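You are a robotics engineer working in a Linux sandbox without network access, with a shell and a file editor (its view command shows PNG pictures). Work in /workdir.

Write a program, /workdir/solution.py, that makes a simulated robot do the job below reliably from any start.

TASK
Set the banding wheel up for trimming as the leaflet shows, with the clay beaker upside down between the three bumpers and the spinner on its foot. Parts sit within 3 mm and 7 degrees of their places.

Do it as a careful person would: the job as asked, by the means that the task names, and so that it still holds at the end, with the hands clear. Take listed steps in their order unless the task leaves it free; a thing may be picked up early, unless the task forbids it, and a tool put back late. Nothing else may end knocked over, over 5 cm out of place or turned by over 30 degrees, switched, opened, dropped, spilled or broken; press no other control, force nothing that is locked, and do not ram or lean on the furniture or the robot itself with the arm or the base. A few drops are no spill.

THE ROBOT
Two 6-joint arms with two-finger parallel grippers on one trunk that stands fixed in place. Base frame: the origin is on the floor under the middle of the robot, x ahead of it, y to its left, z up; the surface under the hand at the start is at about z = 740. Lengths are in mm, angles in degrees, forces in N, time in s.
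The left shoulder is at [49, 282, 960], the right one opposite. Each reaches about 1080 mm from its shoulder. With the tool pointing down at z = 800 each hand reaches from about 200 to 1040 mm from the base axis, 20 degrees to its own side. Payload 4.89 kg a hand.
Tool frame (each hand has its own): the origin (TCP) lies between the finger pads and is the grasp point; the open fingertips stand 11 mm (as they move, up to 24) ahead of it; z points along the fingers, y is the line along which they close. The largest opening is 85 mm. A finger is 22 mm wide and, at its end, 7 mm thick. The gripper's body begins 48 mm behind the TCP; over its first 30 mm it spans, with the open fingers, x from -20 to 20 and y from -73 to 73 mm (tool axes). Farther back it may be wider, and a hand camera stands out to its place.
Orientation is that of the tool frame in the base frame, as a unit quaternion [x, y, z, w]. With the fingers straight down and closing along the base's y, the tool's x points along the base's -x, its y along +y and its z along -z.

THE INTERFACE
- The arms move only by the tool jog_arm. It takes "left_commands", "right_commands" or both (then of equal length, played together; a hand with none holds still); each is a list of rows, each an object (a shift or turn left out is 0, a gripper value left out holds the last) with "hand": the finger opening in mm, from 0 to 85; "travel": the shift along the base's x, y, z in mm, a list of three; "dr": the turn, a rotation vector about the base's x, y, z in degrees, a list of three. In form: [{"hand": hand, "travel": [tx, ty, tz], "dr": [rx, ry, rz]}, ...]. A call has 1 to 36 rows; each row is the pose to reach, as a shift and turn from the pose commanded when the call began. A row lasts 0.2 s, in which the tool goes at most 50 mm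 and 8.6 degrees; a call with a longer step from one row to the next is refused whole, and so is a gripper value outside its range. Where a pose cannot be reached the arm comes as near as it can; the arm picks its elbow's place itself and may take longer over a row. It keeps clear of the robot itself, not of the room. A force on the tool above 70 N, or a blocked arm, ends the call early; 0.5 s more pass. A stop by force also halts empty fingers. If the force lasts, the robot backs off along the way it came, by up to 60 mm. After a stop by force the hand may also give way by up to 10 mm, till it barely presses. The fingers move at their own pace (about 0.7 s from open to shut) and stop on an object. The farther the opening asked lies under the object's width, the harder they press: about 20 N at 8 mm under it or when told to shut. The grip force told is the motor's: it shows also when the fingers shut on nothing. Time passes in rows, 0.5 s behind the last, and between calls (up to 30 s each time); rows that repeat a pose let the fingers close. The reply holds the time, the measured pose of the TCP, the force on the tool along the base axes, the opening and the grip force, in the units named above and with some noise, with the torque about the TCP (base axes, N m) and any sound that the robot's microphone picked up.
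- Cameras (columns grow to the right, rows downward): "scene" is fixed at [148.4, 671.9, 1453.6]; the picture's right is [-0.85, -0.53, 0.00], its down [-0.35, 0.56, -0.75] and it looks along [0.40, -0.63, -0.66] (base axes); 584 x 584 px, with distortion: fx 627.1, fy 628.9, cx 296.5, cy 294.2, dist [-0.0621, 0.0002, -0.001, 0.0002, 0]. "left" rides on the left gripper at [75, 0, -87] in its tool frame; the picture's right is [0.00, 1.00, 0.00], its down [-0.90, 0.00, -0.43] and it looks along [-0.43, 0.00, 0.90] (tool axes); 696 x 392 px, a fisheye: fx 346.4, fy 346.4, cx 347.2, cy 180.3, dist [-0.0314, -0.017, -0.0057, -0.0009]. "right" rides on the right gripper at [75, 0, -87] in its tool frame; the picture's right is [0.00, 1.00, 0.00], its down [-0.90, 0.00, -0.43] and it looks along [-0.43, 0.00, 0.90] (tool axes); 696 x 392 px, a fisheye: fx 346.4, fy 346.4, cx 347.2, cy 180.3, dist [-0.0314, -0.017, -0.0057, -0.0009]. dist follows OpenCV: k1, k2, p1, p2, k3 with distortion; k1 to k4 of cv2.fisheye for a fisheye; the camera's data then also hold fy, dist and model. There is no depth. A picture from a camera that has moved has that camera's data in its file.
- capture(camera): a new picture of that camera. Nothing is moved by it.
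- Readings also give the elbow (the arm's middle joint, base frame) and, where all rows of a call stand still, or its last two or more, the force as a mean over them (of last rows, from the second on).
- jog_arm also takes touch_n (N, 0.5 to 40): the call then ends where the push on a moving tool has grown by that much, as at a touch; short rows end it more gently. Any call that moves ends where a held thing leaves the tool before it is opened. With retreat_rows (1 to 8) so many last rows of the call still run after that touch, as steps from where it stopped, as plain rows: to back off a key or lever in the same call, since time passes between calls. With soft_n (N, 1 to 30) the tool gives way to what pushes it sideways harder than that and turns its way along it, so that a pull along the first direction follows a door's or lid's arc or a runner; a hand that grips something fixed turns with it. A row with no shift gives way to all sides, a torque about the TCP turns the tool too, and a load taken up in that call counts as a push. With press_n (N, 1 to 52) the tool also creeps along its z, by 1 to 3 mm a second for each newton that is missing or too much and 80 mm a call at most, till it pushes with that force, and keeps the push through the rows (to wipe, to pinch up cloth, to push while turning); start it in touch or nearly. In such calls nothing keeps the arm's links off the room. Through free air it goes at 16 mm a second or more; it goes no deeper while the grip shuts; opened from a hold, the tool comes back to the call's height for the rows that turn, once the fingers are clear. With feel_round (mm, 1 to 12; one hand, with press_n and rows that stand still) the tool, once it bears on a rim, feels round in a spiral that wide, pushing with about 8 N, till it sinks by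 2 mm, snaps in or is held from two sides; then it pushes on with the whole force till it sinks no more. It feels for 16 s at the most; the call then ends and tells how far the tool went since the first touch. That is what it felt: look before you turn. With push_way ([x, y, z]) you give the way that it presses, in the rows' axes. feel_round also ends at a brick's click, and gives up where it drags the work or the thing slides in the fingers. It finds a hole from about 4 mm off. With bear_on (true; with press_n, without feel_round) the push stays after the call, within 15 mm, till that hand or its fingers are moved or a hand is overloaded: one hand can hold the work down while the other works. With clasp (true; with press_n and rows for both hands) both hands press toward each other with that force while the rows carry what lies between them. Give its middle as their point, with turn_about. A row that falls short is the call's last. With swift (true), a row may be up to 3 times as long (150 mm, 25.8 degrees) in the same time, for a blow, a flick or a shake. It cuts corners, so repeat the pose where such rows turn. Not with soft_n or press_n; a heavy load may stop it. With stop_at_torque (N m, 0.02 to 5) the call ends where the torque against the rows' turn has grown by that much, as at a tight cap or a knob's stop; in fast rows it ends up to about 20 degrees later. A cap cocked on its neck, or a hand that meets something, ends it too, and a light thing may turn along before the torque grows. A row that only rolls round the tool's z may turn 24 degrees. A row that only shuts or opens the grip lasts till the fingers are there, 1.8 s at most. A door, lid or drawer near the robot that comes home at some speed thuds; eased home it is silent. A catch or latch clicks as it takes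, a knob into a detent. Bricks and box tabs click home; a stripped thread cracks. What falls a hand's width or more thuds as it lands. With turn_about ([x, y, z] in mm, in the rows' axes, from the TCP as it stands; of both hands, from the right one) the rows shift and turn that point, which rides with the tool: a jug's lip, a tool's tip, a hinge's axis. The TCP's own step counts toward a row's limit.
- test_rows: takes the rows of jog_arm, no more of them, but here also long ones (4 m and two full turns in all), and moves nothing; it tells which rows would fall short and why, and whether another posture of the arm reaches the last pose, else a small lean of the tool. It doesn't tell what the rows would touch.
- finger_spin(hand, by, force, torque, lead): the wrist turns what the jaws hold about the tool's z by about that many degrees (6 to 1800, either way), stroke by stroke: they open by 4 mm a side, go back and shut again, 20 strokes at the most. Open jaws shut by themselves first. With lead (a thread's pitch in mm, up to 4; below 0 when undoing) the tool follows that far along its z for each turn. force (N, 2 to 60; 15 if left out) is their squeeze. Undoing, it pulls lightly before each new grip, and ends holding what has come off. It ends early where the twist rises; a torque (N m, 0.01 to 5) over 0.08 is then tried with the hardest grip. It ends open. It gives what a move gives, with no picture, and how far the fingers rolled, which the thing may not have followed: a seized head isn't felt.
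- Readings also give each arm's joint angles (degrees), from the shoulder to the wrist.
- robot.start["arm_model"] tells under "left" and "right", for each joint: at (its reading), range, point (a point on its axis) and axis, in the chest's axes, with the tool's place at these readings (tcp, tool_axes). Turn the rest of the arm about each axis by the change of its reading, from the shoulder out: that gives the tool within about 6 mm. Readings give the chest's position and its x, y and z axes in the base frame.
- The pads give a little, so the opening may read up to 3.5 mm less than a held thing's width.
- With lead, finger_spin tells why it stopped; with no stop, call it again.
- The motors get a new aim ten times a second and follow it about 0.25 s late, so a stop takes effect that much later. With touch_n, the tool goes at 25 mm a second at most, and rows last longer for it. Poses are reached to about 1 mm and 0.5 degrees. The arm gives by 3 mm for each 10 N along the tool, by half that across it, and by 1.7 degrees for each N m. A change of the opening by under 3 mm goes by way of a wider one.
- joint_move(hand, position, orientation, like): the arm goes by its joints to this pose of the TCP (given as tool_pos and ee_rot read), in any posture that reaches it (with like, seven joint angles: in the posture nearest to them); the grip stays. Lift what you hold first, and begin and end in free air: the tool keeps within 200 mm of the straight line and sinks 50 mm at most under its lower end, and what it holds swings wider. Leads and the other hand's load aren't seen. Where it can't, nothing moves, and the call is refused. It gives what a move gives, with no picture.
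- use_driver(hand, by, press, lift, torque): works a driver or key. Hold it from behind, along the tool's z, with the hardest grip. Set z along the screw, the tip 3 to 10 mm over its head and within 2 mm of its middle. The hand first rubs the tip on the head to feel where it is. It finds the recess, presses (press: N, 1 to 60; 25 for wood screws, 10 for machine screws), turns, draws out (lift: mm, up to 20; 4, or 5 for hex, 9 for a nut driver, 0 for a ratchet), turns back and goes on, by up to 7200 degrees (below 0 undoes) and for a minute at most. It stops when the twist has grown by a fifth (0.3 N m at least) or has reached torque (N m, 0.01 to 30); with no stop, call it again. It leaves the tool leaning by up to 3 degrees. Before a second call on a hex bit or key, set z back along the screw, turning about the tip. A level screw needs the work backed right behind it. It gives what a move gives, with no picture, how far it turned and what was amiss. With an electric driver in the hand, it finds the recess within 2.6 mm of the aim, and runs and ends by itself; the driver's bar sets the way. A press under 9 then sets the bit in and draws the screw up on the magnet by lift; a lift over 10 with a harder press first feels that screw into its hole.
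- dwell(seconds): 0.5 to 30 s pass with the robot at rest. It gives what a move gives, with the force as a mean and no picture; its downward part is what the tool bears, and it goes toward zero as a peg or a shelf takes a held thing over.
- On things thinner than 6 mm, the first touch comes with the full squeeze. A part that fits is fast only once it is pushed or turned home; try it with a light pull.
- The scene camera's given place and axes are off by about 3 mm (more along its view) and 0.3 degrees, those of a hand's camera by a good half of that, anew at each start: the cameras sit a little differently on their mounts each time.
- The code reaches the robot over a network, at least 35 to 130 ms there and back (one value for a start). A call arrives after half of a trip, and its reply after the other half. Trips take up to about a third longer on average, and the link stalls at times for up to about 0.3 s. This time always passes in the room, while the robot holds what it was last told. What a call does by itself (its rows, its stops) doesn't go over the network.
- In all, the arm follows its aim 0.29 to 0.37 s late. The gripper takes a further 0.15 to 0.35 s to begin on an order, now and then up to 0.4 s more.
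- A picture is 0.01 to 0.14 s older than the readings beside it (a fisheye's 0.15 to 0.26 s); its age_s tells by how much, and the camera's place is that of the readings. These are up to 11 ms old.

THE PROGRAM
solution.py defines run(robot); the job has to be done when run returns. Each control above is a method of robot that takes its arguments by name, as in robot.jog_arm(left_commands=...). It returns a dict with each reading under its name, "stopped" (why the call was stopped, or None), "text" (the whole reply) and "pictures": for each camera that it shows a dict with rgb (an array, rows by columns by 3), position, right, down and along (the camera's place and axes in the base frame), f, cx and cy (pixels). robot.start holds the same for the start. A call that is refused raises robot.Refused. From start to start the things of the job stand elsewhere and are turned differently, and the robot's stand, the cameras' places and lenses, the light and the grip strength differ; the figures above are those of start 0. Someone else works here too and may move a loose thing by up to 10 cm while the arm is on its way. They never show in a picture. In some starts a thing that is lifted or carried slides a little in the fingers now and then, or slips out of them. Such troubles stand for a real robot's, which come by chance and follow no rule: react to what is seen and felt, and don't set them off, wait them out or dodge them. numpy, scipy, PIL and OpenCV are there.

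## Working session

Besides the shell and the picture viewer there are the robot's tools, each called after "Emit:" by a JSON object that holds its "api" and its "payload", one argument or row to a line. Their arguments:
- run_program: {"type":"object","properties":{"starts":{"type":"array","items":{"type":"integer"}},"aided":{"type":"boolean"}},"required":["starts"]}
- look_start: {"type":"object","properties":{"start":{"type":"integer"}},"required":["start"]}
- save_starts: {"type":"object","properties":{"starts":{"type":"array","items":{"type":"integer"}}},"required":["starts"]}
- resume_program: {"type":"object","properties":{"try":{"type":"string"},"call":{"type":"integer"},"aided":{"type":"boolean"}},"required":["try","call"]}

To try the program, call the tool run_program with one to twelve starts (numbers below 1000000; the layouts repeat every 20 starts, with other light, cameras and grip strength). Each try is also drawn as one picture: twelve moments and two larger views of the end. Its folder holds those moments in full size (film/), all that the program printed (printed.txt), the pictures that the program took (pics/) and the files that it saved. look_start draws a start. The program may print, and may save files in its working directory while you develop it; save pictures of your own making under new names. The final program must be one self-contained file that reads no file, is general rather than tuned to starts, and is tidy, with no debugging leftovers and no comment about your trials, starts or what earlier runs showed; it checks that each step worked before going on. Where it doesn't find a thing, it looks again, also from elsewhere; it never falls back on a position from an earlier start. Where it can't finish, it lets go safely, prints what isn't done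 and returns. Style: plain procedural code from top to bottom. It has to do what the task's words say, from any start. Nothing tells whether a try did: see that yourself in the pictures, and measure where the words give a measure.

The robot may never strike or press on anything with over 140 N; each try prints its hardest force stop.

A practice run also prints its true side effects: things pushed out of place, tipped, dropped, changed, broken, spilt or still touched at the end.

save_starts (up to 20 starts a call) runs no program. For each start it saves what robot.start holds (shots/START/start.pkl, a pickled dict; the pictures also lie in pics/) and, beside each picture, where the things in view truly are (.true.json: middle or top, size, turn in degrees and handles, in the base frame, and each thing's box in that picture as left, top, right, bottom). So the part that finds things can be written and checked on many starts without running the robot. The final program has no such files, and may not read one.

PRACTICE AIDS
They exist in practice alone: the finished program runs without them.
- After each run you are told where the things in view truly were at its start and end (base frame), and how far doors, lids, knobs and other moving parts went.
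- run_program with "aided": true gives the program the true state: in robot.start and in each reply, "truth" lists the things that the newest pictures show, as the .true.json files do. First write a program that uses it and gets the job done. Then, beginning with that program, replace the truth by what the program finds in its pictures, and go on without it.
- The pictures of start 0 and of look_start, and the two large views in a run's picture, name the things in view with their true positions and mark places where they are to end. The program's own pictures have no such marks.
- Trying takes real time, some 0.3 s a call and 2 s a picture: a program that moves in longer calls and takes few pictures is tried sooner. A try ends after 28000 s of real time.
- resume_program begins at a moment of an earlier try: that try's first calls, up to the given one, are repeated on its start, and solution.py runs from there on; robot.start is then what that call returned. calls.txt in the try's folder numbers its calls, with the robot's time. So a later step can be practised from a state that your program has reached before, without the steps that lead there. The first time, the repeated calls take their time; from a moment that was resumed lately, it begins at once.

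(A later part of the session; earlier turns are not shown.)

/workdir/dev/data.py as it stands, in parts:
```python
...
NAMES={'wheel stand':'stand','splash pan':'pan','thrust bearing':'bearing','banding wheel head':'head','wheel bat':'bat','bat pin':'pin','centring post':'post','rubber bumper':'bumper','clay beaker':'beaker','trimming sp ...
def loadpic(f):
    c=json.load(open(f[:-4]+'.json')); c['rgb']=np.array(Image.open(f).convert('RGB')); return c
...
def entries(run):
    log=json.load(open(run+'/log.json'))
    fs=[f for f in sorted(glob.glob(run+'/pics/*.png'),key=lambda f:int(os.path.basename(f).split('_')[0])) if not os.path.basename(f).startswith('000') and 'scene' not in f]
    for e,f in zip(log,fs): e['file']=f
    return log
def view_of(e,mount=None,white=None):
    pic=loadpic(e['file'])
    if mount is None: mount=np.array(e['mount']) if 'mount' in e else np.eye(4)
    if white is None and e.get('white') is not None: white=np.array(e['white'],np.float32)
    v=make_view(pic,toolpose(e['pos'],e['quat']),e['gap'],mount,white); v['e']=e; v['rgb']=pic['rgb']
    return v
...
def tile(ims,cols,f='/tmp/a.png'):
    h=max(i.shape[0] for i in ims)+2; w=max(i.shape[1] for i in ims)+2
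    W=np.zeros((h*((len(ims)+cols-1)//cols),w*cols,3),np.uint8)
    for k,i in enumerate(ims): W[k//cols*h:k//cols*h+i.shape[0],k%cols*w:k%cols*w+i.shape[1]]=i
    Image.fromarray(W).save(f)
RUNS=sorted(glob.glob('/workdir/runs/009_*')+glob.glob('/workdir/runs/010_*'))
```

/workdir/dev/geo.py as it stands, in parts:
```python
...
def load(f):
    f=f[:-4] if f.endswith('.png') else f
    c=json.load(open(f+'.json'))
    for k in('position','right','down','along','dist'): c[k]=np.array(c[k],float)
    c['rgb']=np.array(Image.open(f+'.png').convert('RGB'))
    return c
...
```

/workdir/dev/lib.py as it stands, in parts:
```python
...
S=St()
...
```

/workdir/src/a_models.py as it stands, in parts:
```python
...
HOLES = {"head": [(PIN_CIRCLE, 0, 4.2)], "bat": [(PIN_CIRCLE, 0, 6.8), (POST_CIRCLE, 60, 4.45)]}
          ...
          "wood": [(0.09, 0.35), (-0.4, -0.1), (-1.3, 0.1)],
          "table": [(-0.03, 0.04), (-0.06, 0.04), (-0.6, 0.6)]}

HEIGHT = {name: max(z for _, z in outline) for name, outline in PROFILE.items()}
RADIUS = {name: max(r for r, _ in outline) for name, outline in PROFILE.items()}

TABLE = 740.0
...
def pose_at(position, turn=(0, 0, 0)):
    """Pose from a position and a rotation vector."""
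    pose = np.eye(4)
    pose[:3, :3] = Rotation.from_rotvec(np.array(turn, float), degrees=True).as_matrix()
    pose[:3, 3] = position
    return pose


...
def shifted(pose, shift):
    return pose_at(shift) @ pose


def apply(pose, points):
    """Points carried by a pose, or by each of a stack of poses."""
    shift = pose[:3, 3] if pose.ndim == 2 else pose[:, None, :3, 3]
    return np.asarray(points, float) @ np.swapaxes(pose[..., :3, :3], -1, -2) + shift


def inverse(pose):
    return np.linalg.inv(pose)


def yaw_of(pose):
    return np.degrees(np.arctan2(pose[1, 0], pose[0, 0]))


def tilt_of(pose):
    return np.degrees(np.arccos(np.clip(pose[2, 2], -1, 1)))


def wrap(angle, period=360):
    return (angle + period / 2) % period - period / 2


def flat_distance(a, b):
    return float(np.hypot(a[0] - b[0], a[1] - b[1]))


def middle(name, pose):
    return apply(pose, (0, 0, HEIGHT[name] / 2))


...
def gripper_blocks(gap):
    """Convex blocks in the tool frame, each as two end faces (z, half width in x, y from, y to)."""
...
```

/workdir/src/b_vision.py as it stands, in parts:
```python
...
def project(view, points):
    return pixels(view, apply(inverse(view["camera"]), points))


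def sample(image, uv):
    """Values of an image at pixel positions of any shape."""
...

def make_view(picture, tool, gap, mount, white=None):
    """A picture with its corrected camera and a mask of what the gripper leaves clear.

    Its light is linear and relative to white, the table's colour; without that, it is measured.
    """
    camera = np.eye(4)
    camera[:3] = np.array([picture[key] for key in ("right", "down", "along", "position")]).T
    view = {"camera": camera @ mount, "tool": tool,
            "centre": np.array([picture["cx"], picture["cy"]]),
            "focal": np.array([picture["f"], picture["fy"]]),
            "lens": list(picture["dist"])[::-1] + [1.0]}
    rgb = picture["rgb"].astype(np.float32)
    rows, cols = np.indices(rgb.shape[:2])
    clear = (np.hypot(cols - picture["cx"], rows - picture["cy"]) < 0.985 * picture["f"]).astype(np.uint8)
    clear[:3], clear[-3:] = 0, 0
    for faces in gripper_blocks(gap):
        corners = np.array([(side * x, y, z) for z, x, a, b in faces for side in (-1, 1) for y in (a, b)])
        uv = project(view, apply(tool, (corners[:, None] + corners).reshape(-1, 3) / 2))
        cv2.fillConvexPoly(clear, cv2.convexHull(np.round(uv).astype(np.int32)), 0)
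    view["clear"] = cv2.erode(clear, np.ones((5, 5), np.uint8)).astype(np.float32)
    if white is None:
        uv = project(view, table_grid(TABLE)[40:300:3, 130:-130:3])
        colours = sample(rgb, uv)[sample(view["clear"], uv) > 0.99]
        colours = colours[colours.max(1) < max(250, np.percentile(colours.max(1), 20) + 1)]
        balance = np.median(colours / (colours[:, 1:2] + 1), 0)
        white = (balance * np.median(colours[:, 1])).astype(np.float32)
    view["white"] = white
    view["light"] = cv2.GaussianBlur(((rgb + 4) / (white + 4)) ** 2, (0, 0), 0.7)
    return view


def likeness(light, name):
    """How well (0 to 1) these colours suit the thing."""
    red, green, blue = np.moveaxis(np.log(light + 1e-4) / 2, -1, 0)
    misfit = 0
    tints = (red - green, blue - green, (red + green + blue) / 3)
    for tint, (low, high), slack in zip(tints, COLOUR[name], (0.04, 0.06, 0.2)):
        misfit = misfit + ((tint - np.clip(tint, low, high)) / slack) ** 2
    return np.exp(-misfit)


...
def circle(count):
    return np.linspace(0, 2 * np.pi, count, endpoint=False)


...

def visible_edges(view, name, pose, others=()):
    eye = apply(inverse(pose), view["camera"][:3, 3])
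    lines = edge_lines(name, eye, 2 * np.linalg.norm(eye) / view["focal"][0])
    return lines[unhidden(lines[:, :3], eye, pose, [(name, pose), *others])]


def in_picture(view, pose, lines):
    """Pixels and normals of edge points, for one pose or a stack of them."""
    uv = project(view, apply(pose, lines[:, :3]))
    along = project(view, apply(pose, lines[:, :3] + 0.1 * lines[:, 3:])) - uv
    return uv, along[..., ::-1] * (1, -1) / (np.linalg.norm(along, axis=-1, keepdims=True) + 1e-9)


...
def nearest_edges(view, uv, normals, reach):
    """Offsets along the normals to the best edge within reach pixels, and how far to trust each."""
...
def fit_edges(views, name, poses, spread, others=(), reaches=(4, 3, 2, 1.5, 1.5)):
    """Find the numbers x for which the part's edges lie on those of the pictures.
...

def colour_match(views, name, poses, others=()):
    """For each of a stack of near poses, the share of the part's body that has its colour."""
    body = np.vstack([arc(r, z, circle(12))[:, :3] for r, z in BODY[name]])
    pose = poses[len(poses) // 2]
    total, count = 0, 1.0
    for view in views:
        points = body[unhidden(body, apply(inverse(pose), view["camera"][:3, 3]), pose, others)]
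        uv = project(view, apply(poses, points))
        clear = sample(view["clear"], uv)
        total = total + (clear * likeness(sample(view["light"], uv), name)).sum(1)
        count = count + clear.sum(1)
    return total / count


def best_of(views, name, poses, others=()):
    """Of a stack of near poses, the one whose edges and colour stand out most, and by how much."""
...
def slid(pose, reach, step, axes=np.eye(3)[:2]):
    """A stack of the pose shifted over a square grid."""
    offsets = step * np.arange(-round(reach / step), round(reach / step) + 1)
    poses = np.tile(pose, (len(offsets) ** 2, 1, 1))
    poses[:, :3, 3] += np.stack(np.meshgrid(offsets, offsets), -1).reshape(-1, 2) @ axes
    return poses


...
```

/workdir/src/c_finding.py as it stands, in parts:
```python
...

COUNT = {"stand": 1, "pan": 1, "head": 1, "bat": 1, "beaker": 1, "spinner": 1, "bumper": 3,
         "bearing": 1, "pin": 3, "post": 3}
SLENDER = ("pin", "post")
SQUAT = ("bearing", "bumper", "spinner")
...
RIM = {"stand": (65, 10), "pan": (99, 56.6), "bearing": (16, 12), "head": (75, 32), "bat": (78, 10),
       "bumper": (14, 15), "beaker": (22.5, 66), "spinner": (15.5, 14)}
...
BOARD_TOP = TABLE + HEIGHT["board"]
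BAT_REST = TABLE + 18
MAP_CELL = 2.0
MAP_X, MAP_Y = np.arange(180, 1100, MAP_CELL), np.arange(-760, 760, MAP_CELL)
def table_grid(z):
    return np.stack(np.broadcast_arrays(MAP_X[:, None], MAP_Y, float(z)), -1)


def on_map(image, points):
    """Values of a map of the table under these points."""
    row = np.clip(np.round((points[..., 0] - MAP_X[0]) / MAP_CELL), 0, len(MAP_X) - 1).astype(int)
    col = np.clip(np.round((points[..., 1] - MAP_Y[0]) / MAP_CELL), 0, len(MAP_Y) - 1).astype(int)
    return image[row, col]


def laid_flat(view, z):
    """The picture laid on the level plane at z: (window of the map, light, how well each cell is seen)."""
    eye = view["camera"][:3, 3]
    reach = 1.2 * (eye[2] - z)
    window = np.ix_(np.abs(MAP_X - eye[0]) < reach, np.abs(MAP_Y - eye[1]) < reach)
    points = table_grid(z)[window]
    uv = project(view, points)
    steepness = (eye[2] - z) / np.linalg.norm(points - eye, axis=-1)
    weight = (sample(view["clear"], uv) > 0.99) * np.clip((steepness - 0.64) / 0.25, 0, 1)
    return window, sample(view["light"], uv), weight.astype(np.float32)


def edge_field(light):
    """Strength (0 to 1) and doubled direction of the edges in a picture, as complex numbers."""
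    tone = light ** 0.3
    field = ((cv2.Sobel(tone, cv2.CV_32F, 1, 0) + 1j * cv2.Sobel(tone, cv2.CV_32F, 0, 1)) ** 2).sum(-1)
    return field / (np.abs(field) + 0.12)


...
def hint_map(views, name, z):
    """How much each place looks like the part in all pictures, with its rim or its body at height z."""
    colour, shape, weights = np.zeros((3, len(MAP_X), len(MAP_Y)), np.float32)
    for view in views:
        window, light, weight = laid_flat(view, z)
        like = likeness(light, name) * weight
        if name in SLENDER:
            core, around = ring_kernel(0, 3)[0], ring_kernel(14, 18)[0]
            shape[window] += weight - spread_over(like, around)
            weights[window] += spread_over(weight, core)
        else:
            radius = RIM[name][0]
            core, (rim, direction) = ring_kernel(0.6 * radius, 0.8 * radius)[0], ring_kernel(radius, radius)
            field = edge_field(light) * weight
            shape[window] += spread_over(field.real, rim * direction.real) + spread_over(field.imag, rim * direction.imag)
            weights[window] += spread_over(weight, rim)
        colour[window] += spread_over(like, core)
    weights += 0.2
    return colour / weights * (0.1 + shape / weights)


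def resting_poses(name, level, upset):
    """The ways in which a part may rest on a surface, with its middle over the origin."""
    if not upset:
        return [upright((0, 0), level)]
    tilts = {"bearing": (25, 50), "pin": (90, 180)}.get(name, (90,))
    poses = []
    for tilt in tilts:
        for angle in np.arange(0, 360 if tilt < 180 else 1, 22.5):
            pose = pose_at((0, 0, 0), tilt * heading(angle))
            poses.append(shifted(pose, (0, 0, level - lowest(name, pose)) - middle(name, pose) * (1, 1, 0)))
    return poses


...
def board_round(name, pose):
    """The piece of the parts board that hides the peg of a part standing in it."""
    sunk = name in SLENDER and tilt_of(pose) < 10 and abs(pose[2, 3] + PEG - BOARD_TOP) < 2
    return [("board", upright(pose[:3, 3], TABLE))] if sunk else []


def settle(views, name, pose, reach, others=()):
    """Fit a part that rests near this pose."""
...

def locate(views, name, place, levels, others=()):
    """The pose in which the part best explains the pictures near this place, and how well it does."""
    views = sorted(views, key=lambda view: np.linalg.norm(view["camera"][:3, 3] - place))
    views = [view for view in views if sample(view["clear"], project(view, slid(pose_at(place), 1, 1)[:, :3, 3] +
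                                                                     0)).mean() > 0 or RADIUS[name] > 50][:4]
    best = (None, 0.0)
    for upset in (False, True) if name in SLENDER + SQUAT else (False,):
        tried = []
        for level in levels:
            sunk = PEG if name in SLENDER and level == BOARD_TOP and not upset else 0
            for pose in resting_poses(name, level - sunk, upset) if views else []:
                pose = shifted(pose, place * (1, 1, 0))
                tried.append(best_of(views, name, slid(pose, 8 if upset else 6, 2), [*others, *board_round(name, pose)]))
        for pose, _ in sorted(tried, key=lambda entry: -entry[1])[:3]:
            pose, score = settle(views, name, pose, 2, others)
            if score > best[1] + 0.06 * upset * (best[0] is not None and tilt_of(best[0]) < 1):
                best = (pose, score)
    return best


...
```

View /tmp/a.png

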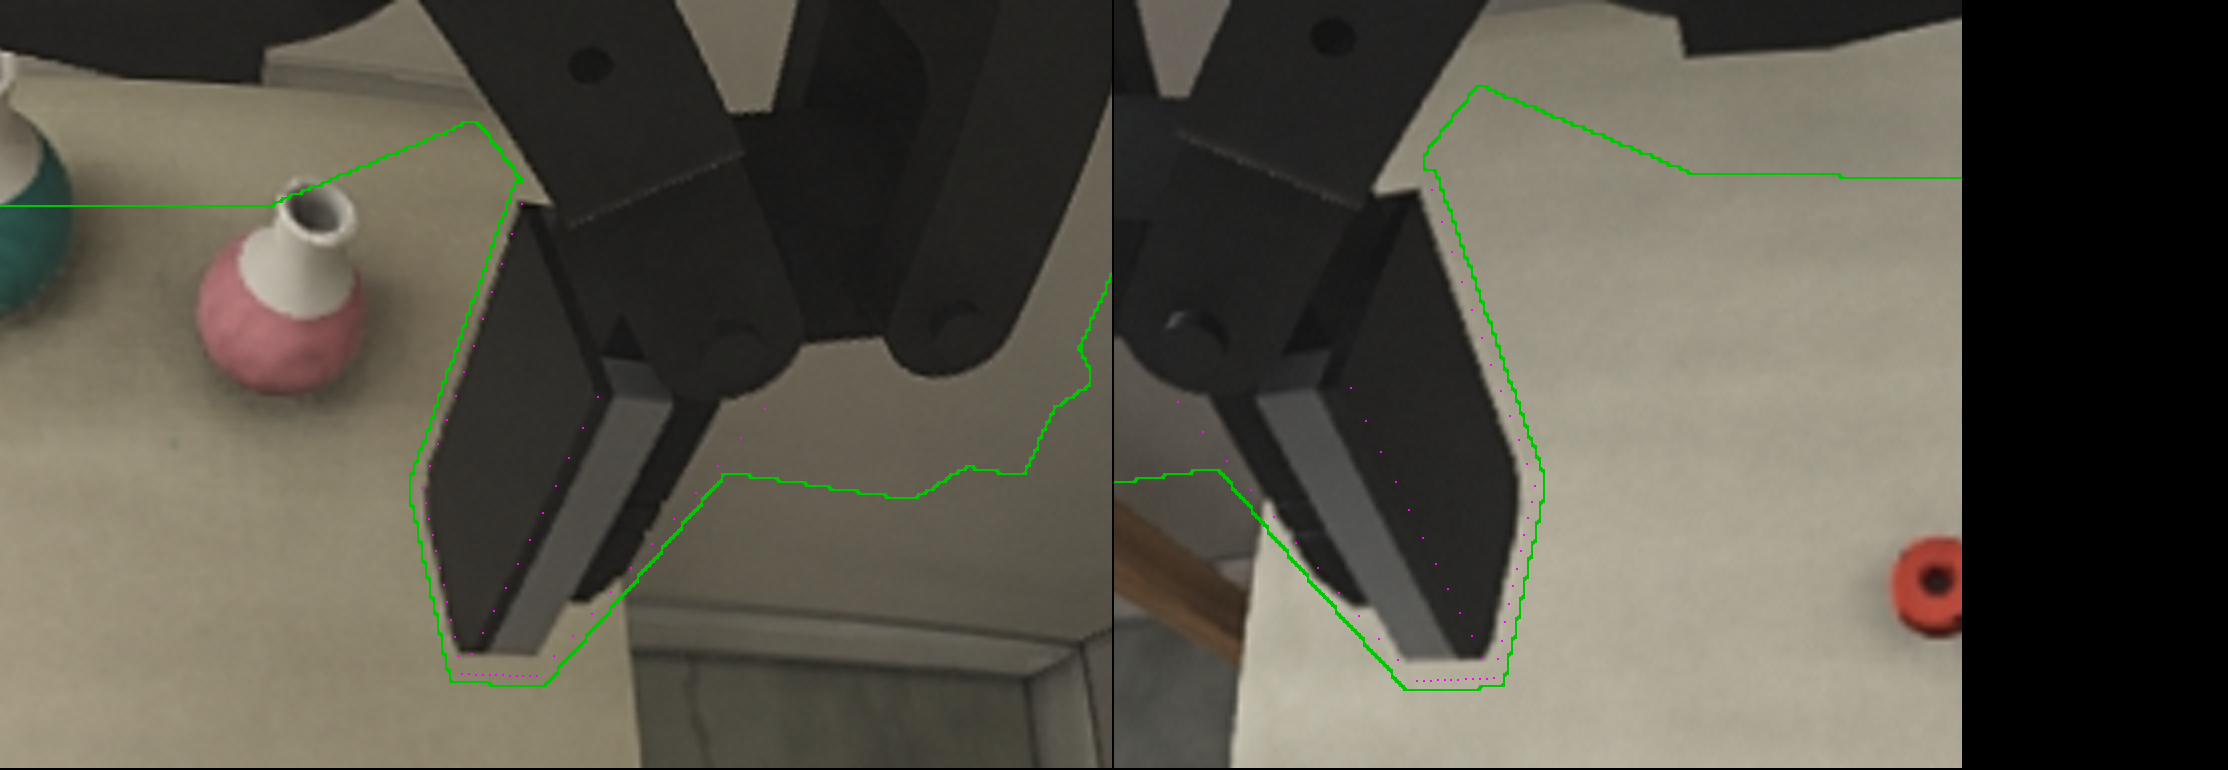

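```bash
cd /workdir/dev; cat > fing.py <<'E'
from data import *
from scipy.optimize import least_squares
mount,objs,pp=pickle.load(open('bundle.pkl','rb'))
Gs=[];S={}
for r in RUNS:
    for e in entries(r):
        if e['tag'] in('survey','calib'):
            v=view_of(e,white=np.full(3,190,np.float32)); g=inverse(v['tool'])@v['camera']; Gs.append(g)
            if e['tag']=='survey' or True:
                v['clear'][:]=1; v['g']=g; del v['rgb']; v['light']=v['light'].astype(np.float16); v['clear']=None; S.setdefault((r,e['hand']),[]).append(v)
Gs=np.array(Gs); N=np.eye(4); N[:3,3]=Gs[:,:3,3].mean(0); N[:3,:3]=Rotation.from_matrix(Gs[:,:3,:3]).mean().as_matrix()
print(N[:3,3],Rotation.from_matrix(N[:3,:3]).as_rotvec(degrees=True),N[:3,:3].round(4).tolist())
rv=lambda g:Rotation.from_matrix((inverse(N)@g)[:3,:3]).as_rotvec(degrees=True)
for k in list(S)[:4]: print(np.array([rv(v['g']) for v in S[k]]).mean(0),np.array([rv(v['g']) for v in S[k]]).std(0),[v['e']['gap'] for v in S[k]])
def lines(p):
    x0,x1,tip,yi,yo,yp=p; out=[]
    for sy in(-1,1):
        for a,b,n in (((x0,yi+1,tip),(x0,yo-1,tip),8),((x0-1.5,yi,tip),(-x1+2,yi,tip),14),((-x1,yi,tip-2),(-x1,yi,tip-35),20),((x0,yo,tip-1),(x0,yo,tip-7),6),((x0,yp,tip-3),(x0,yp,tip-33),14)):
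            P=np.linspace(a,b,n)*(1,sy,1); t=(P[-1]-P[0]); out.append(np.c_[P,np.tile(t/np.linalg.norm(t),(n,1))])
    return np.vstack(out)
one=np.ones((392,696),np.float32)
def measure(v,cam,L,reach):
    w=dict(v,camera=cam,light=v['light'].astype(np.float32),clear=one); uv,nr=in_picture(w,np.eye(4),L); off,tr=nearest_edges(w,uv,nr,reach); return uv+nr*off[:,None],nr,tr
def fit(views,p,x,reaches=(8,5,3,2,1.5),prior=(1,1,2.2,.13,.13,.13)):
    L=lines(p)
    for reach in reaches:
        M=[measure(v,N@pose_at(x[:3],x[3:]),L,reach) for v in views]
        def res(x):
            uv=project(dict(views[0],camera=N@pose_at(x[:3],x[3:])),L[:,:3])
            return np.concatenate([((uv-q)*n).sum(1)*np.sqrt(t) for q,n,t in M]+[x/np.array(prior)*len(views)**.5*0.7])
        s=least_squares(res,x,loss='cauchy',f_scale=reach/2); x=s.x
    return x,M,np.median(np.abs(s.fun))
p=np.array([9.5,11,10.5,42.6,50,44.]); X={k:mount[k].copy() for k in S}
for it in range(4):
    Ms={}
    for k in S: X[k],Ms[k],mad=fit(S[k][:4],p,X[k],(6,3,2) if it<2 else (2,))
    def res(q):
        p=q[:6]; L=lines(p); out=[]
        for k in S:
            x=X[k]+q[6:]; uv=project(dict(S[k][0],camera=N@pose_at(x[:3],x[3:])),L[:,:3]); out+=[((uv-m)*n).sum(1)*np.sqrt(t) for m,n,t in Ms[k]]
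        out.append(1000*(np.mean([X[k]+q[6:]-mount[k] for k in S],0)))
        return np.concatenate(out)
    s=least_squares(res,np.r_[p,np.mean([mount[k]-X[k] for k in S],0)]); p=s.x[:6]
    for k in S: X[k]=X[k]+s.x[6:]
    print(p,np.median(np.abs(s.fun)))
E_=[]
for k in S:
    x,_,mad=fit(S[k][:4],p,np.zeros(6)); m=mount[k]
    D=(N@pose_at(x[:3],x[3:]))@inverse(N@pose_at(m[:3],m[3:]))
    e=np.r_[apply(D,(0,0,40))-(0,0,40),apply(D,(-50,0,280))-(-50,0,280)]; E_.append(e)
    print(k[0][-7:],k[1][0],x,m,e,round(mad,2))
print(np.std(E_,0))
E
python3 fing.py
```

```text
[ 75.13  -0.03 -87.57] [-19.99 -20.    88.37] [[0.0001, -0.9026, -0.4305], [1.0, 0.0002, -0.0], [0.0001, -0.4305, 0.9026]]
[-0.03 -0.02 -0.08] [0.04 0.04 0.03] [85.1, 85.1, 85.1, 85.1, 85.1, 85.1, 85.1, 85.1]
[-0.01 -0.02 -0.07] [0.05 0.03 0.03] [85.1, 85.1, 85.1, 85.1, 85.1, 85.1, 85.1, 85.1]
[-0.   -0.04  0.04] [0.08 0.05 0.03] [85.3, 85.3, 85.3, 85.3, 85.3, 85.3, 85.3, 85.3]
[ 0.   -0.07  0.08] [0.05 0.04 0.04] [85.2, 85.2, 85.2, 85.2, 85.2, 85.2, 85.2, 85.2]
[ 8.82 10.96 10.84 42.65 50.95 45.36] 0.2611725032455099
[ 8.18 11.69 11.76 43.02 51.48 46.26] 0.19703441864834098
[ 7.21 12.93 13.19 43.64 52.23 46.94] 0.1923353484306111
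[ 6.3  14.11 14.54 44.23 52.93 47.57] 0.18726037944509893
_start2 r [ 0.18  1.58 -2.12 -0.12  0.29 -0.01] [ 0.18  1.82 -2.1  -0.13  0.19  0.09] [0.24 0.25 0.09 0.27 0.54 0.1 ] 0.1
_start2 l [-0.    0.03  0.77 -0.02  0.23  0.  ] [ 0.67 -0.14  0.96  0.01  0.09  0.18] [-0.15 -0.27 -0.28 -0.3   0.13 -0.31] 0.09
_start5 r [ 0.57  2.45  0.25 -0.07  0.08 -0.02] [ 0.58  2.76  0.47 -0.04  0.18 -0.07] [ 0.3  -0.28 -0.11  0.17 -0.66 -0.13] 0.1
_start5 l [-0.77  0.18  0.86 -0.04  0.05  0.18] [-1.09 -0.21  0.93 -0.13  0.16  0.07] [-0.15  0.01 -0.12  0.19 -0.32 -0.05] 0.1
_start7 r [-1.21 -0.18 -2.81 -0.04  0.25 -0.01] [-0.64 -0.25 -2.78 -0.09  0.19 -0.09] [ 0.06 -0.43  0.02  0.27 -0.1   0.06] 0.11
_start7 l [ 0.99  1.08  1.36 -0.06 -0.02  0.  ] [ 1.46  0.99  1.63 -0.07 -0.19 -0.03] [ 0.06 -0.03 -0.27  0.1   0.72 -0.26] 0.09
_start8 r [ 1.03  1.22  2.56 -0.01  0.25 -0.22] [ 1.75  1.18  2.18 -0.07  0.14 -0.32] [-0.07 -0.47  0.4   0.17  0.05  0.45] 0.1
_start8 l [ 0.57 -1.85  0.79  0.04  0.01 -0.2 ] [ 0.85 -1.77  0.75  0.06 -0.12 -0.23] [-0.    0.04  0.03 -0.11  0.61  0.01] 0.1
_start0 r [-0.02 -1.95 -2.41  0.01  0.27  0.02] [ 0.17 -2.07 -2.49 -0.    0.23  0.04] [-0.12 -0.06  0.03 -0.07  0.1   0.04] 0.08
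_start0 l [ 0.45  1.01  0.24 -0.01  0.01 -0.18] [ 0.51  0.97  0.53 -0.02 -0.04 -0.09] [ 0.12  0.1  -0.27  0.16  0.23 -0.26] 0.09
start14 r [-1.06  0.18 -3.46 -0.02 -0.02  0.21] [-0.82  0.25 -3.51  0.04 -0.06  0.14] [-0.1  -0.16 -0.01 -0.37  0.07 -0.06] 0.11
start14 l [ 1.92 -0.07  3.16  0.01  0.25  0.01] [ 2.1  -0.    3.07  0.    0.24  0.05] [ 0.03 -0.14  0.12  0.06 -0.12  0.13] 0.1
start15 r [-1.1  -0.27  1.41  0.02 -0.05 -0.09] [-0.8  -0.06  1.11  0.08 -0.15  0.03] [-0.07 -0.03  0.28 -0.32  0.24  0.23] 0.1
start15 l [-1.18 -0.05 -4.11 -0.02  0.07  0.07] [-1.24 -0.09 -3.8  -0.07  0.04  0.19] [ 0.22  0.18 -0.23  0.44  0.21 -0.18] 0.1
start16 r [ 0.29 -0.52 -0.09 -0.02 -0.01 -0.13] [ 0.6  -0.45 -0.15  0.01 -0.14  0.02] [-0.04  0.06  0.04 -0.16  0.43  0.02] 0.09
start16 l [-0.61  0.48 -2.58 -0.05  0.2  -0.06] [-0.51  0.4  -2.23 -0.    0.13 -0.  ] [-0.03  0.1  -0.41 -0.24  0.34 -0.46] 0.11
start17 r [ 0.13 -1.08  1.68 -0.02  0.17  0.01] [ 0.23 -1.1   1.42 -0.1   0.16 -0.09] [ 0.05 -0.12  0.34  0.39 -0.01  0.41] 0.1
start17 l [ 0.85  0.51  0.67 -0.01  0.21 -0.01] [ 1.05  0.57  0.64  0.02  0.28 -0.15] [-0.02 -0.41  0.   -0.16 -0.56 -0.02] 0.08
start18 r [ 1.82  0.9  -1.62 -0.08 -0.01  0.25] [ 1.88  0.56 -1.75 -0.16  0.02  0.21] [-0.17 -0.13  0.07  0.18 -0.2   0.15] 0.1
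start18 l [ 2.24 -0.26  3.2   0.04  0.24 -0.16] [ 2.33 -0.03  3.01  0.11  0.24 -0.12] [-0.03 -0.06  0.18 -0.33 -0.08  0.12] 0.1
start19 r [ 0.44 -0.36  2.08  0.01  0.07 -0.19] [ 1.04 -0.4   1.82 -0.02 -0.06 -0.18] [-0.08 -0.27  0.26  0.06  0.26  0.29] 0.08
start19 l [-0.15  0.39 -2.04 -0.12  0.03 -0.04] [-0.16  0.24 -1.95 -0.19 -0.    0.02] [ 0.06  0.11 -0.06  0.33  0.18  0.  ] 0.1
_start3 r [ 0.21 -0.46 -0.62 -0.02  0.26 -0.19] [ 0.81 -0.89 -0.71 -0.11  0.14 -0.1 ] [-0.22 -0.25  0.02  0.16  0.18  0.1 ] 0.1
_start3 l [ 0.21  1.48 -1.34 -0.01  0.12 -0.04] [ 0.2   1.44 -0.74 -0.04  0.16 -0.06] [ 0.29 -0.09 -0.52  0.4  -0.21 -0.5 ] 0.08
_start6 r [ 0.52  0.75 -1.04 -0.3   0.17 -0.02] [ 0.38  1.07 -1.13 -0.09  0.18  0.02] [-0.22  0.12 -0.06 -1.1   0.06 -0.24] 0.09
_start6 l [-1.72  0.85  3.02 -0.03  0.04  0.02] [-1.39  0.88  3.29  0.   -0.    0.06] [ 0.07 -0.22 -0.27 -0.07 -0.09 -0.31] 0.11
_start9 r [-0.27 -0.27  3.99  0.    0.1  -0.02] [-0.09 -0.24  3.65  0.    0.14 -0.09] [-0.11 -0.29  0.32 -0.11 -0.37  0.32] 0.13
_start9 l [-0.77 -0.19  3.68 -0.    0.19 -0.15] [-0.66 -0.07  3.75  0.03  0.17 -0.18] [ 0.08 -0.06 -0.05 -0.05  0.07 -0.08] 0.1
[0.14 0.19 0.22 0.31 0.32 0.24]
```

```bash
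cd /workdir/dev; sed -i 's/x0,x1,tip,yi,yo,yp=p; out=\[\]/x0,x1,tip,yi,yo,yp=p; x1=x0; out=[]/; s/^p=np.array(\[9.5,11,10.5,42.6,50,44.\])/p=np.array([9.8,9.8,9.4,42.0,50.2,44.7])/' fing.py; python3 fing.py | sed -n '6,9p;$p'
```

```text
[   9.71 -395.3     9.48   42.04   50.31   45.2 ] 0.20808034281590893
[  9.7  815.11   9.49  42.03  50.31  45.21] 0.20963082615465267
[    9.7  -3280.42     9.49    42.03    50.31    45.21] 0.2066076690350478
[    9.7  -6561.84     9.49    42.03    50.31    45.21] 0.20731704823819042
[0.16 0.19 0.2  0.3  0.31 0.22]
```

```bash
cd /workdir; python3 - <<'E'
s=open('src/b_vision.py').read()
a=s.index('def make_view'); b=s.index('def likeness')
s=s[:a]+'''def make_view(picture, tool, gap, mount, white=None):
    """A picture with its camera's pose and a mask of what the gripper leaves clear.

    Its light is linear and relative to white, the table's colour; without that, it is measured.
    """
    view = {"camera": tool @ mount, "tool": tool,
            "centre": np.array([picture["cx"], picture["cy"]]),
            "focal": np.array([picture["f"], picture["fy"]]),
            "lens": list(picture["dist"])[::-1] + [1.0]}
    rgb = picture["rgb"].astype(np.float32)
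    rows, cols = np.indices(rgb.shape[:2])
    clear = (np.hypot(cols - picture["cx"], rows - picture["cy"]) < 0.985 * picture["f"]).astype(np.uint8)
    clear[:3], clear[-3:] = 0, 0
    for faces in gripper_blocks(gap):
        corners = np.array([(side * x, y, z) for z, x, a, b in faces for side in (-1, 1) for y in (a, b)])
        uv = project(view, apply(tool, (corners[:, None] + corners).reshape(-1, 3) / 2))
        cv2.fillConvexPoly(clear, cv2.convexHull(np.round(uv).astype(np.int32)), 0)
    view["clear"] = cv2.erode(clear, np.ones((5, 5), np.uint8)).astype(np.float32)
    if white is None:
        uv = project(view, table_grid(TABLE)[40:320:3, 130:-130:3])
        colours = sample(rgb, uv)[sample(view["clear"], uv) > 0.99]
        colours = colours[colours.max(1) < max(245, np.percentile(colours.max(1), 20) + 1)]
        balance = np.median(colours / (colours[:, 1:2] + 1), 0)
        white = (balance * np.median(colours[:, 1])).astype(np.float32)
    glare = np.clip((rgb.max(2, keepdims=True) - 242) / 10, 0, 1) * (rgb.min(2, keepdims=True) > 190)
    view["white"], view["glare"] = white, glare[..., 0]
    view["light"] = cv2.GaussianBlur(((rgb + 4) / (white + 4)) ** 2, (0, 0), 0.7)
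    return view


'''+s[b:]
s=s.replace('''def visible_edges(view, name, pose, others=()):
''','''def finger_lines():
    """Points and tangents of the edges of the wide open fingers, in the tool frame."""
    lines = []
    for start, end, count in FINGER_EDGES:
        for side in ((1, 1, 1), (1, -1, 1)):
            points = np.linspace(start, end, count) * side
            tangent = (points[-1] - points[0]) / np.linalg.norm(points[-1] - points[0])
            lines.append(np.hstack([points, np.tile(tangent, (count, 1))]))
    return np.vstack(lines)


def visible_edges(view, name, pose, others=()):
    if name == "fingers":
        return finger_lines()
''')
s=s.replace('''def colour_match(''','''def fit_mount(views, mount):
    """The camera's true pose on the gripper, from where the open fingers show; and the share of edges met."""
    views = [dict(view, clear=np.ones_like(view["clear"])) for view in views]
    spread = np.array([1.4, 1.4, 3, 0.18, 0.18, 0.18]) / np.sqrt(len(views))
    x, share = fit_edges(views, "fingers", lambda x, view: (np.eye(4), mount @ pose_at(x[:3], x[3:])),
                         spread, reaches=(12, 8, 5, 3, 2, 1.5))
    return mount @ pose_at(x[:3], x[3:]), share


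def colour_match(''')
open('src/b_vision.py','w').write(s)
s=open('src/a_models.py').read()
s=s.replace('''
HEIGHT = {''','''# Edges of an open finger as its camera sees them, in the tool frame: (from, to, points to use).
FINGER_EDGES = [((9.7, 43, 9.5), (9.7, 49.3, 9.5), 8), ((8.2, 42.03, 9.5), (-7.7, 42.03, 9.5), 14),
                ((-9.7, 42.03, 7.5), (-9.7, 42.03, -25.5), 20), ((9.7, 50.3, 8.5), (9.7, 50.3, 2.5), 6),
                ((9.7, 45.2, 6.5), (9.7, 45.2, -23.5), 14)]

HEIGHT = {''')
open('src/a_models.py','w').write(s)
s=open('src/c_finding.py').read()
s=s.replace('''def resting_poses(''','''def near(mask, distance):
    """The cells of the map within this distance of the marked ones."""
    return MAP_CELL * ndimage.distance_transform_edt(~mask) <= distance if mask.any() else mask


def disc(centre, radius):
    return np.hypot(MAP_X[:, None] - centre[0], MAP_Y - centre[1]) < radius


def bare_and_wooden(views):
    """Maps of where some picture shows the bare table, and of where one shows the parts board."""
    bare, wood = np.zeros((2, len(MAP_X), len(MAP_Y)), bool)
    for view in views:
        window, light, weight, uv = laid_flat(view, TABLE)
        plain = (likeness(light, "table") + sample(view["glare"], uv) > 0.5) & (np.abs(edge_field(light)) < 0.3)
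        bare[window] |= ndimage.binary_opening(plain & (weight > 0), np.ones((7, 7)))
        window, light, weight, uv = laid_flat(view, BOARD_TOP)
        wood[window] |= (likeness(light, "wood") > 0.5) & (weight > 0)
    return bare, wood


def resting_poses(''')
s=s.replace('''(window of the map, light, how well each cell is seen)."""''','''(window of the map, light, how well it is seen, pixels)."""''')
s=s.replace("return window, sample(view[\"light\"], uv), weight.astype(np.float32)","return window, sample(view[\"light\"], uv), weight.astype(np.float32), uv")
s=s.replace("        window, light, weight = laid_flat(view, z)","        window, light, weight, _ = laid_flat(view, z)")
s=s.replace("(steepness - 0.64) / 0.25","(steepness - 0.64) / 0.16")
open('src/c_finding.py','w').write(s)
s=open('dev/data.py').read()
s=s.replace("np.array(e['mount']) if 'mount' in e else np.eye(4)","np.array(e['mount']) if 'mount' in e else NOM")
s=s.replace("def loadpic","NOM=pose_at((75.13,-0.03,-87.57),(-19.99,-20,88.37))\ndef loadpic")
s+='''
def survey_views(r):
    L=[e for e in entries(r) if e['tag']=='survey']; M={}
    for h in('left','right'): M[h]=fit_mount([view_of(e) for e in L if e['hand']==h],NOM)[0]
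    return L,[view_of(e,M[e['hand']]) for e in L],M
'''
open('dev/data.py','w').write(s)
E
cd dev; cat > t.py <<'E'
from data import *
mount,objs,pp=pickle.load(open('bundle.pkl','rb'))
ims=[];E=[]
for r in RUNS:
    L,V,M=survey_views(r)
    for h in M:
        m=mount[r,h]; D=M[h]@inverse(NOM@pose_at(m[:3],m[3:])); E.append(np.r_[apply(D,(0,0,40))-(0,0,40),apply(D,(-50,0,280))-(-50,0,280)])
    bare,wood=bare_and_wooden(V)
    im=np.zeros(bare.shape+(3,),np.uint8); im[bare]=200; im[wood&~bare]=(200,120,0)
    ims.append(cv2.resize(im[::-1,::-1],None,fx=.62,fy=.62,interpolation=cv2.INTER_AREA))
print(np.mean(E,0),np.std(E,0),np.abs(E).max(0))
tile(ims,4)
E
python3 t.py
```

```text
[-0.   -0.12  0.    0.06 -0.24  0.02] [0.16 0.2  0.2  0.26 0.44 0.23] [0.38 0.55 0.39 0.64 1.07 0.42]
```

View /tmp/a.png

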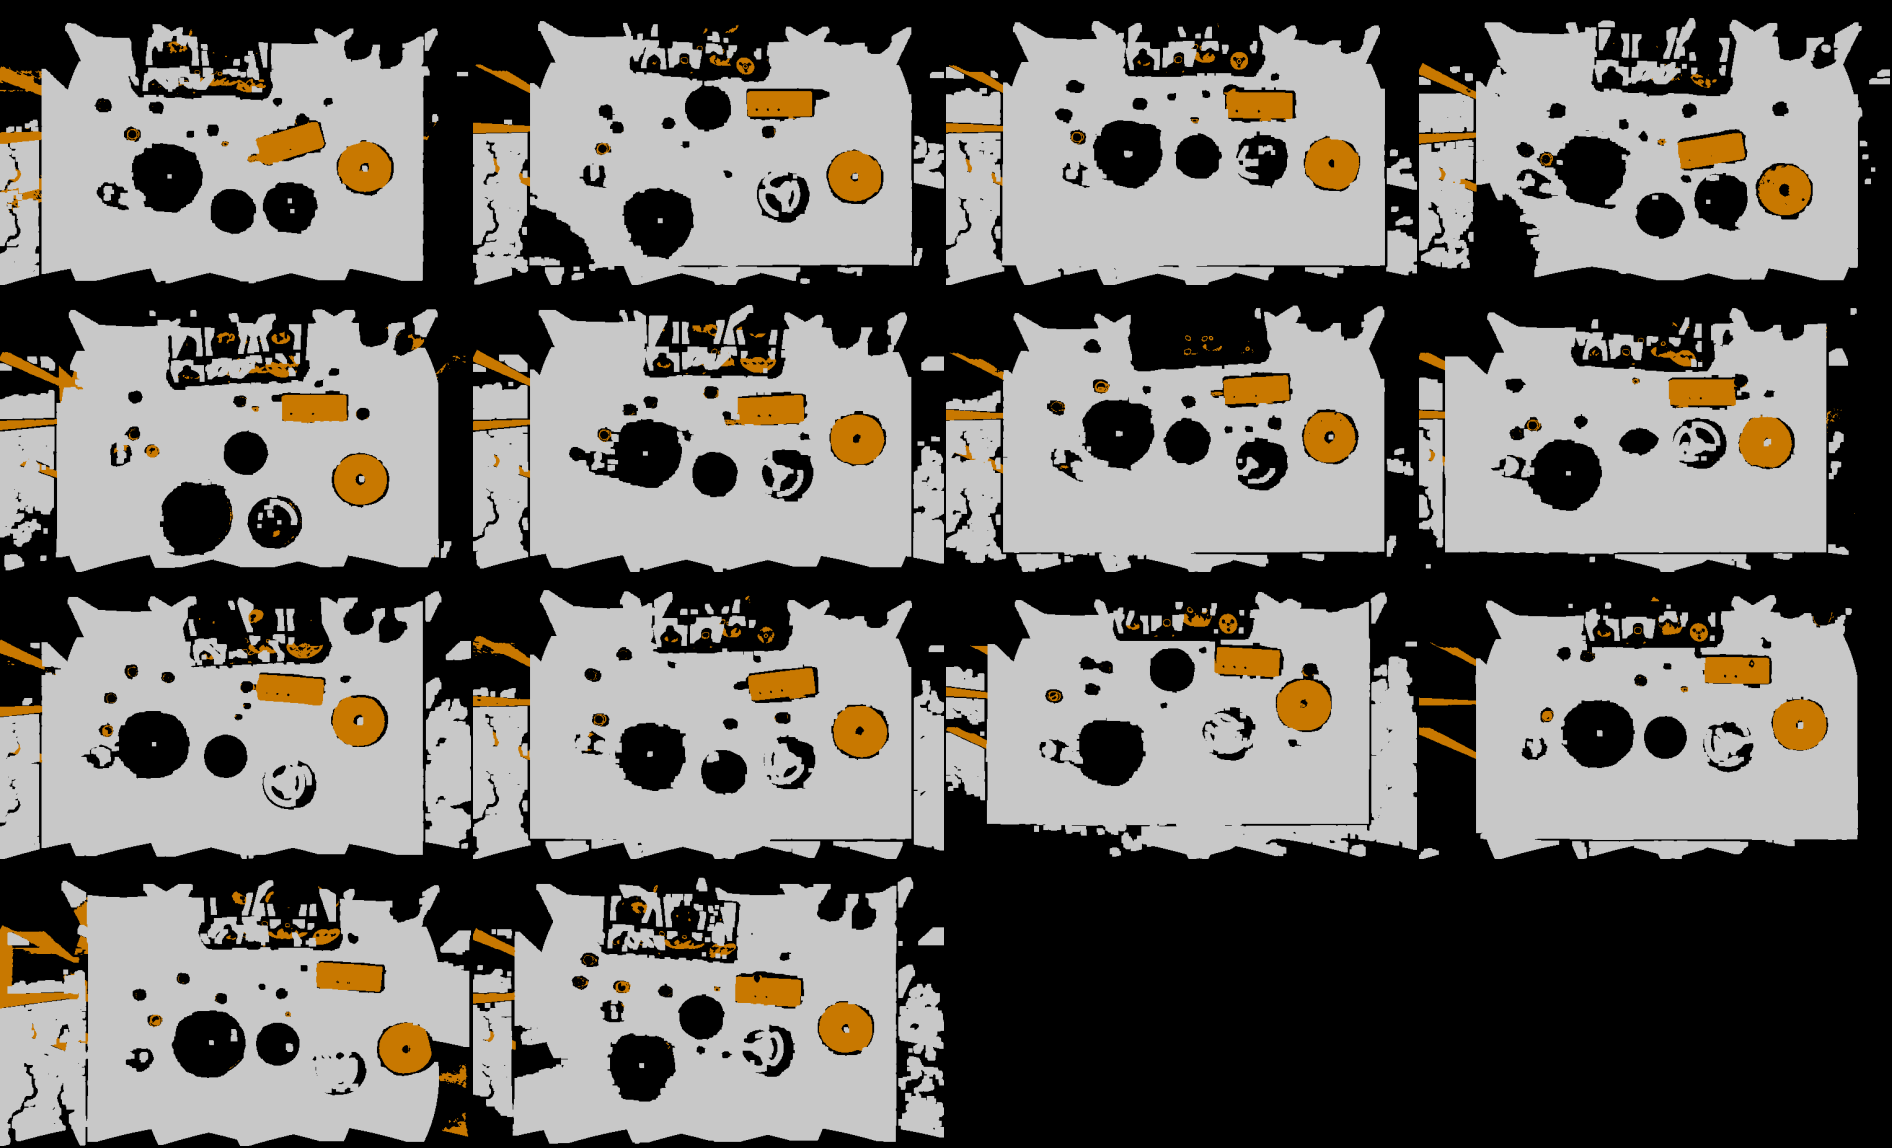

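```bash
cd /workdir; python3 - <<'E'
s=open('src/a_models.py').read()
s=s.replace('"table": [(-0.03, 0.04), (-0.06, 0.04), (-0.6, 0.6)]','"table": [(-0.03, 0.05), (-0.08, 0.05), (-0.8, 0.6)]')
open('src/a_models.py','w').write(s)
s=open('src/c_finding.py').read()
a=s.index('def bare_and_wooden'); b=s.index('def resting_poses')
s=s[:a]+'''def wide_parts(mask, radius):
    """What is left of a map where a disc of this radius fits in."""
    return near(~near(~mask, radius), radius)


def map_table(views, large):
    """Maps of the bare table, of the parts board and of tall things, given the large parts."""
    bare, wood, covered = np.zeros((3, len(MAP_X), len(MAP_Y)), bool)
    for view in views:
        window, light, weight, uv = laid_flat(view, TABLE)
        plain = (likeness(light, "table") + sample(view["glare"], uv) > 0.5) & (np.abs(edge_field(light)) < 0.3)
        bare[window] |= ndimage.binary_opening(plain & (weight > 0), np.ones((7, 7)))
        window, light, weight, _ = laid_flat(view, BOARD_TOP)
        wood[window] |= (likeness(light, "wood") > 0.5) & (weight > 0)
    for part in large:
        covered |= disc(part["pose"][:3, 3], RADIUS[part["name"]] + 4)
    # White paper looks like the table, but is cut off from it by its border.
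    labels, _ = ndimage.label(wide_parts(bare, 11))
    floor = bare & near(labels == 1 + np.bincount(labels.ravel())[1:].argmax(), 8)
    board = near(wide_parts(ndimage.binary_fill_holes(near(wood & ~bare & ~covered, 3)), 30), 2)
    tall = wide_parts(~floor & ~near(board, 14) & ~near(covered, 26), 24)
    return {"bare": floor & ~covered, "board": board, "tall": tall}


'''+s[b:]
a=s.index('def locate'); 
s=s[:a]+'''def shows(view, name, place):
    """The share of a part's outline that would be in clear view if it stood here."""
    points = arc(RADIUS[name], 0, circle(16))[:, :3] + place
    ahead = apply(inverse(view["camera"]), points)[:, 2] > 0
    return float((sample(view["clear"], project(view, points)) * ahead).mean())


def locate(views, name, place, levels, others=()):
    """The pose in which the part best explains the pictures near this place, and how well it does."""
    views = [view for view in views if shows(view, name, place) > 0.4]
    views = sorted(views, key=lambda view: np.linalg.norm(view["camera"][:3, 3] - place))[:4]
    best, best_score, handicap = None, 0.0, 0.0
    for upset in (False, True) if name in SLENDER + SQUAT else (False,):
        tried = []
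        for level in levels if views else []:
            sunk = PEG if name in SLENDER and level == BOARD_TOP and not upset else 0
            for pose in resting_poses(name, level - sunk, upset):
                pose = shifted(pose, place * (1, 1, 0))
                tried.append(best_of(views, name, slid(pose, 8, 2), [*others, *board_round(name, pose)]))
        for pose, _ in sorted(tried, key=lambda entry: -entry[1])[:3]:
            pose, score = settle(views, name, pose, 2, others)
            if score - handicap > best_score:
                best, best_score = pose, score - handicap
        handicap = 0.05
    return best, best_score


def usual_levels(name):
    if name == "bat":
        return [BAT_REST, TABLE]
    return [TABLE, BOARD_TOP] if name in SLENDER + SQUAT else [TABLE]


def find_parts(views, name, wanted, levels, allowed, others=()):
    """Up to so many poses of this kind of part in the allowed area of the map, the surest first."""
    rises = (7, 18) if name in SLENDER else (RIM[name][1],)
    heights = sorted({level + rise for level in levels for rise in rises})
    maps = np.array([hint_map(views, name, z) for z in heights])
    hints = maps.max(0) * allowed
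    found = []
    for _ in range(wanted + 4):
        row, col = np.unravel_index(hints.argmax(), hints.shape)
        if hints[row, col] < 0.01 or sum(score > SURE for _, score in found) >= wanted:
            break
        place = np.array([MAP_X[row], MAP_Y[col], heights[maps[:, row, col].argmax()]])
        hints[disc(place, max(14, RADIUS[name]))] = 0
        pose, score = locate(views, name, place, levels, others)
        if score > LIKELY and on_map(allowed, middle(name, pose)):
            found = sorted([*found, (pose, score)], key=lambda entry: -entry[1])
            found = [entry for i, entry in enumerate(found) if all(
                flat_distance(middle(name, entry[0]), middle(name, better)) > 15 for better, _ in found[:i])]
    return found


def free_of(parts):
    """The area of the map on which none of these parts stands."""
    area = np.ones((len(MAP_X), len(MAP_Y)), bool)
    for part in parts:
        area &= ~disc(middle(part["name"], part["pose"]), RADIUS[part["name"]] + 5)
    return area


def take_stock(views):
    """All parts that these pictures show, and the maps of the table."""
    parts, maps, allowed = [], None, True
    for name, wanted in COUNT.items():
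        if maps is None and name in SQUAT + SLENDER:
            maps = map_table(views, parts)
            allowed = ~near(maps["tall"], 6) & near(~maps["bare"], 4)
        for pose, score in find_parts(views, name, wanted, usual_levels(name), allowed & free_of(parts))[:wanted]:
            parts.append({"name": name, "pose": pose, "score": score})
    return parts, maps
'''
s=s.replace('''PEG = 9
''','''LIKELY, SURE = 0.3, 0.62
PEG = 9
''')
s=s.replace('''"bumper": 3,
         "bearing": 1, "pin": 3, "post": 3}''','''"bumper": 3,
         "pin": 3, "post": 3, "bearing": 1}''')
open('src/c_finding.py','w').write(s)
E
cat > dev/find.py <<'E'
from data import *
cv2.setNumThreads(1)
k=int(sys.argv[1]); RS=sorted(glob.glob('/workdir/runs/'+sys.argv[2]+'*')) if len(sys.argv)>2 else RUNS
for r in RS[k::2]:
    L,V,M=survey_views(r)
    T={}
    for e in L:
        for t in e['truth']:
            if t['name'] in NAMES: T[NAMES[t['name']],tuple(t['centre'])]=t
    t0=time.time(); s=''; parts,maps=take_stock(V)
    for n in COUNT:
        s+=' '+n[:4]+':'; F=[q for q in parts if q['name']==n]
        for q in F:
            p=q['pose']
            d,t=min([(np.linalg.norm(middle(n,p)-c),t) for (m,c),t in T.items() if m==n],key=lambda x:x[0])
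            ok=d<2.5 and abs(tilt_of(p)-t['tilt'])<8 and (n not in HOLES or abs(wrap(yaw_of(p)-t['yaw']-90,120))<2)
            s+=('%d'%(q['score']*100))+('' if ok else '(d%d t%d/%d)'%(d,tilt_of(p),t['tilt']))+','
        if len(F)<COUNT[n]: s+='MISSING'
    print(r[-7:],'%ds'%(time.time()-t0),s,flush=True)
    im=np.zeros(maps['bare'].shape+(3,),np.uint8); im[maps['bare']]=200; im[maps['board']]=(200,120,0); im[maps['tall']]=(200,0,0)
    for q in parts: im[disc(middle(q['name'],q['pose']),RADIUS[q['name']])]=(0,80,255)
    cv2.imwrite('/tmp/map_%s.png'%r.split('start')[1],cv2.resize(im[::-1,::-1,::-1],None,fx=.5,fy=.5,interpolation=cv2.INTER_AREA))
E
cat > dev/findall.sh <<'E'
cd /workdir/dev; export OMP_NUM_THREADS=1; rm -f /tmp/map_*.png; (python3 find.py 0 $1 > /tmp/f0.txt 2>&1 & python3 find.py 1 $1 > /tmp/f1.txt 2>&1; wait); cat /tmp/f0.txt /tmp/f1.txt
python3 -c "
from data import *
tile([np.array(Image.open(f)) for f in sorted(glob.glob('/tmp/map_*.png'),key=lambda f:int(f[9:-4]))],5)"
E
bash dev/findall.sh
```

```text
_start2 17s  stan:74, pan:71, head:82, bat:82, beak:78, spin:83, bump:93,90,59, pin:72,69,61, post:87,83,77, bear:65,
_start7 19s  stan:62, pan:65, head:76, bat:79, beak:48(d5 t0/0), spin:77, bump:81,75,55, pin:90,88,83, post:81,80,72, bear:36(d103 t47/49),
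_start0 16s  stan:68, pan:55, head:83, bat:78, beak:65, spin:84, bump:92,89,88, pin:72,61,58, post:67,64,64, bear:78,
start15 14s  stan:73, pan:74, head:76, bat:82, beak:69, spin:76, bump:90,78,70, pin:87,81,79, post:77,75,69, bear:68,
start17 16s  stan:67, pan:67, head:77, bat:63, beak:61, spin:79, bump:82,81,78, pin:66,66,66, post:73,61,53, bear:77,
start19 20s  stan:66, pan:64, head:75, bat:75, beak:69, spin:35, bump:69,67,61, pin:80,79,70, post:72,67,54(d130 t90/0), bear:60,
_start6 18s  stan:75, pan:49, head:49, bat:66, beak:63, spin:78, bump:91,89,87, pin:66,65,59, post:83,74,71, bear:76,
_start5 13s  stan:78, pan:72, head:83, bat:84, beak:76, spin:86, bump:90,89,88, pin:83,82,77, post:86,74,68, bear:81,
_start8 19s  stan:68, pan:69, head:85, bat:81, beak:45(d4 t0/0), spin:71, bump:79,78,75, pin:80,66,63, post:78,62,59, bear:52,
start14 14s  stan:79, pan:71, head:83, bat:88, beak:78, spin:69, bump:88,85,76, pin:77,72,65, post:87,82,78, bear:78,
start16 16s  stan:32, pan:73, head:84, bat:87, beak:69, spin:87, bump:88,87,78, pin:85,83,68, post:86,81,MISSING bear:69,
start18 16s  stan:71, pan:58, head:75, bat:85, beak:69, spin:62, bump:90,71,70, pin:80,67,63, post:84,61,45, bear:73,
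_start3 17s  stan:72, pan:70, head:83, bat:88, beak:71, spin:83, bump:92,90,86, pin:90,88,64, post:87,83,82, bear:53,
_start9 17s  stan:73, pan:73, head:83, bat:87, beak:77, spin:73, bump:91,78,67, pin:82,66,66, post:90,83,81, bear:67,
```

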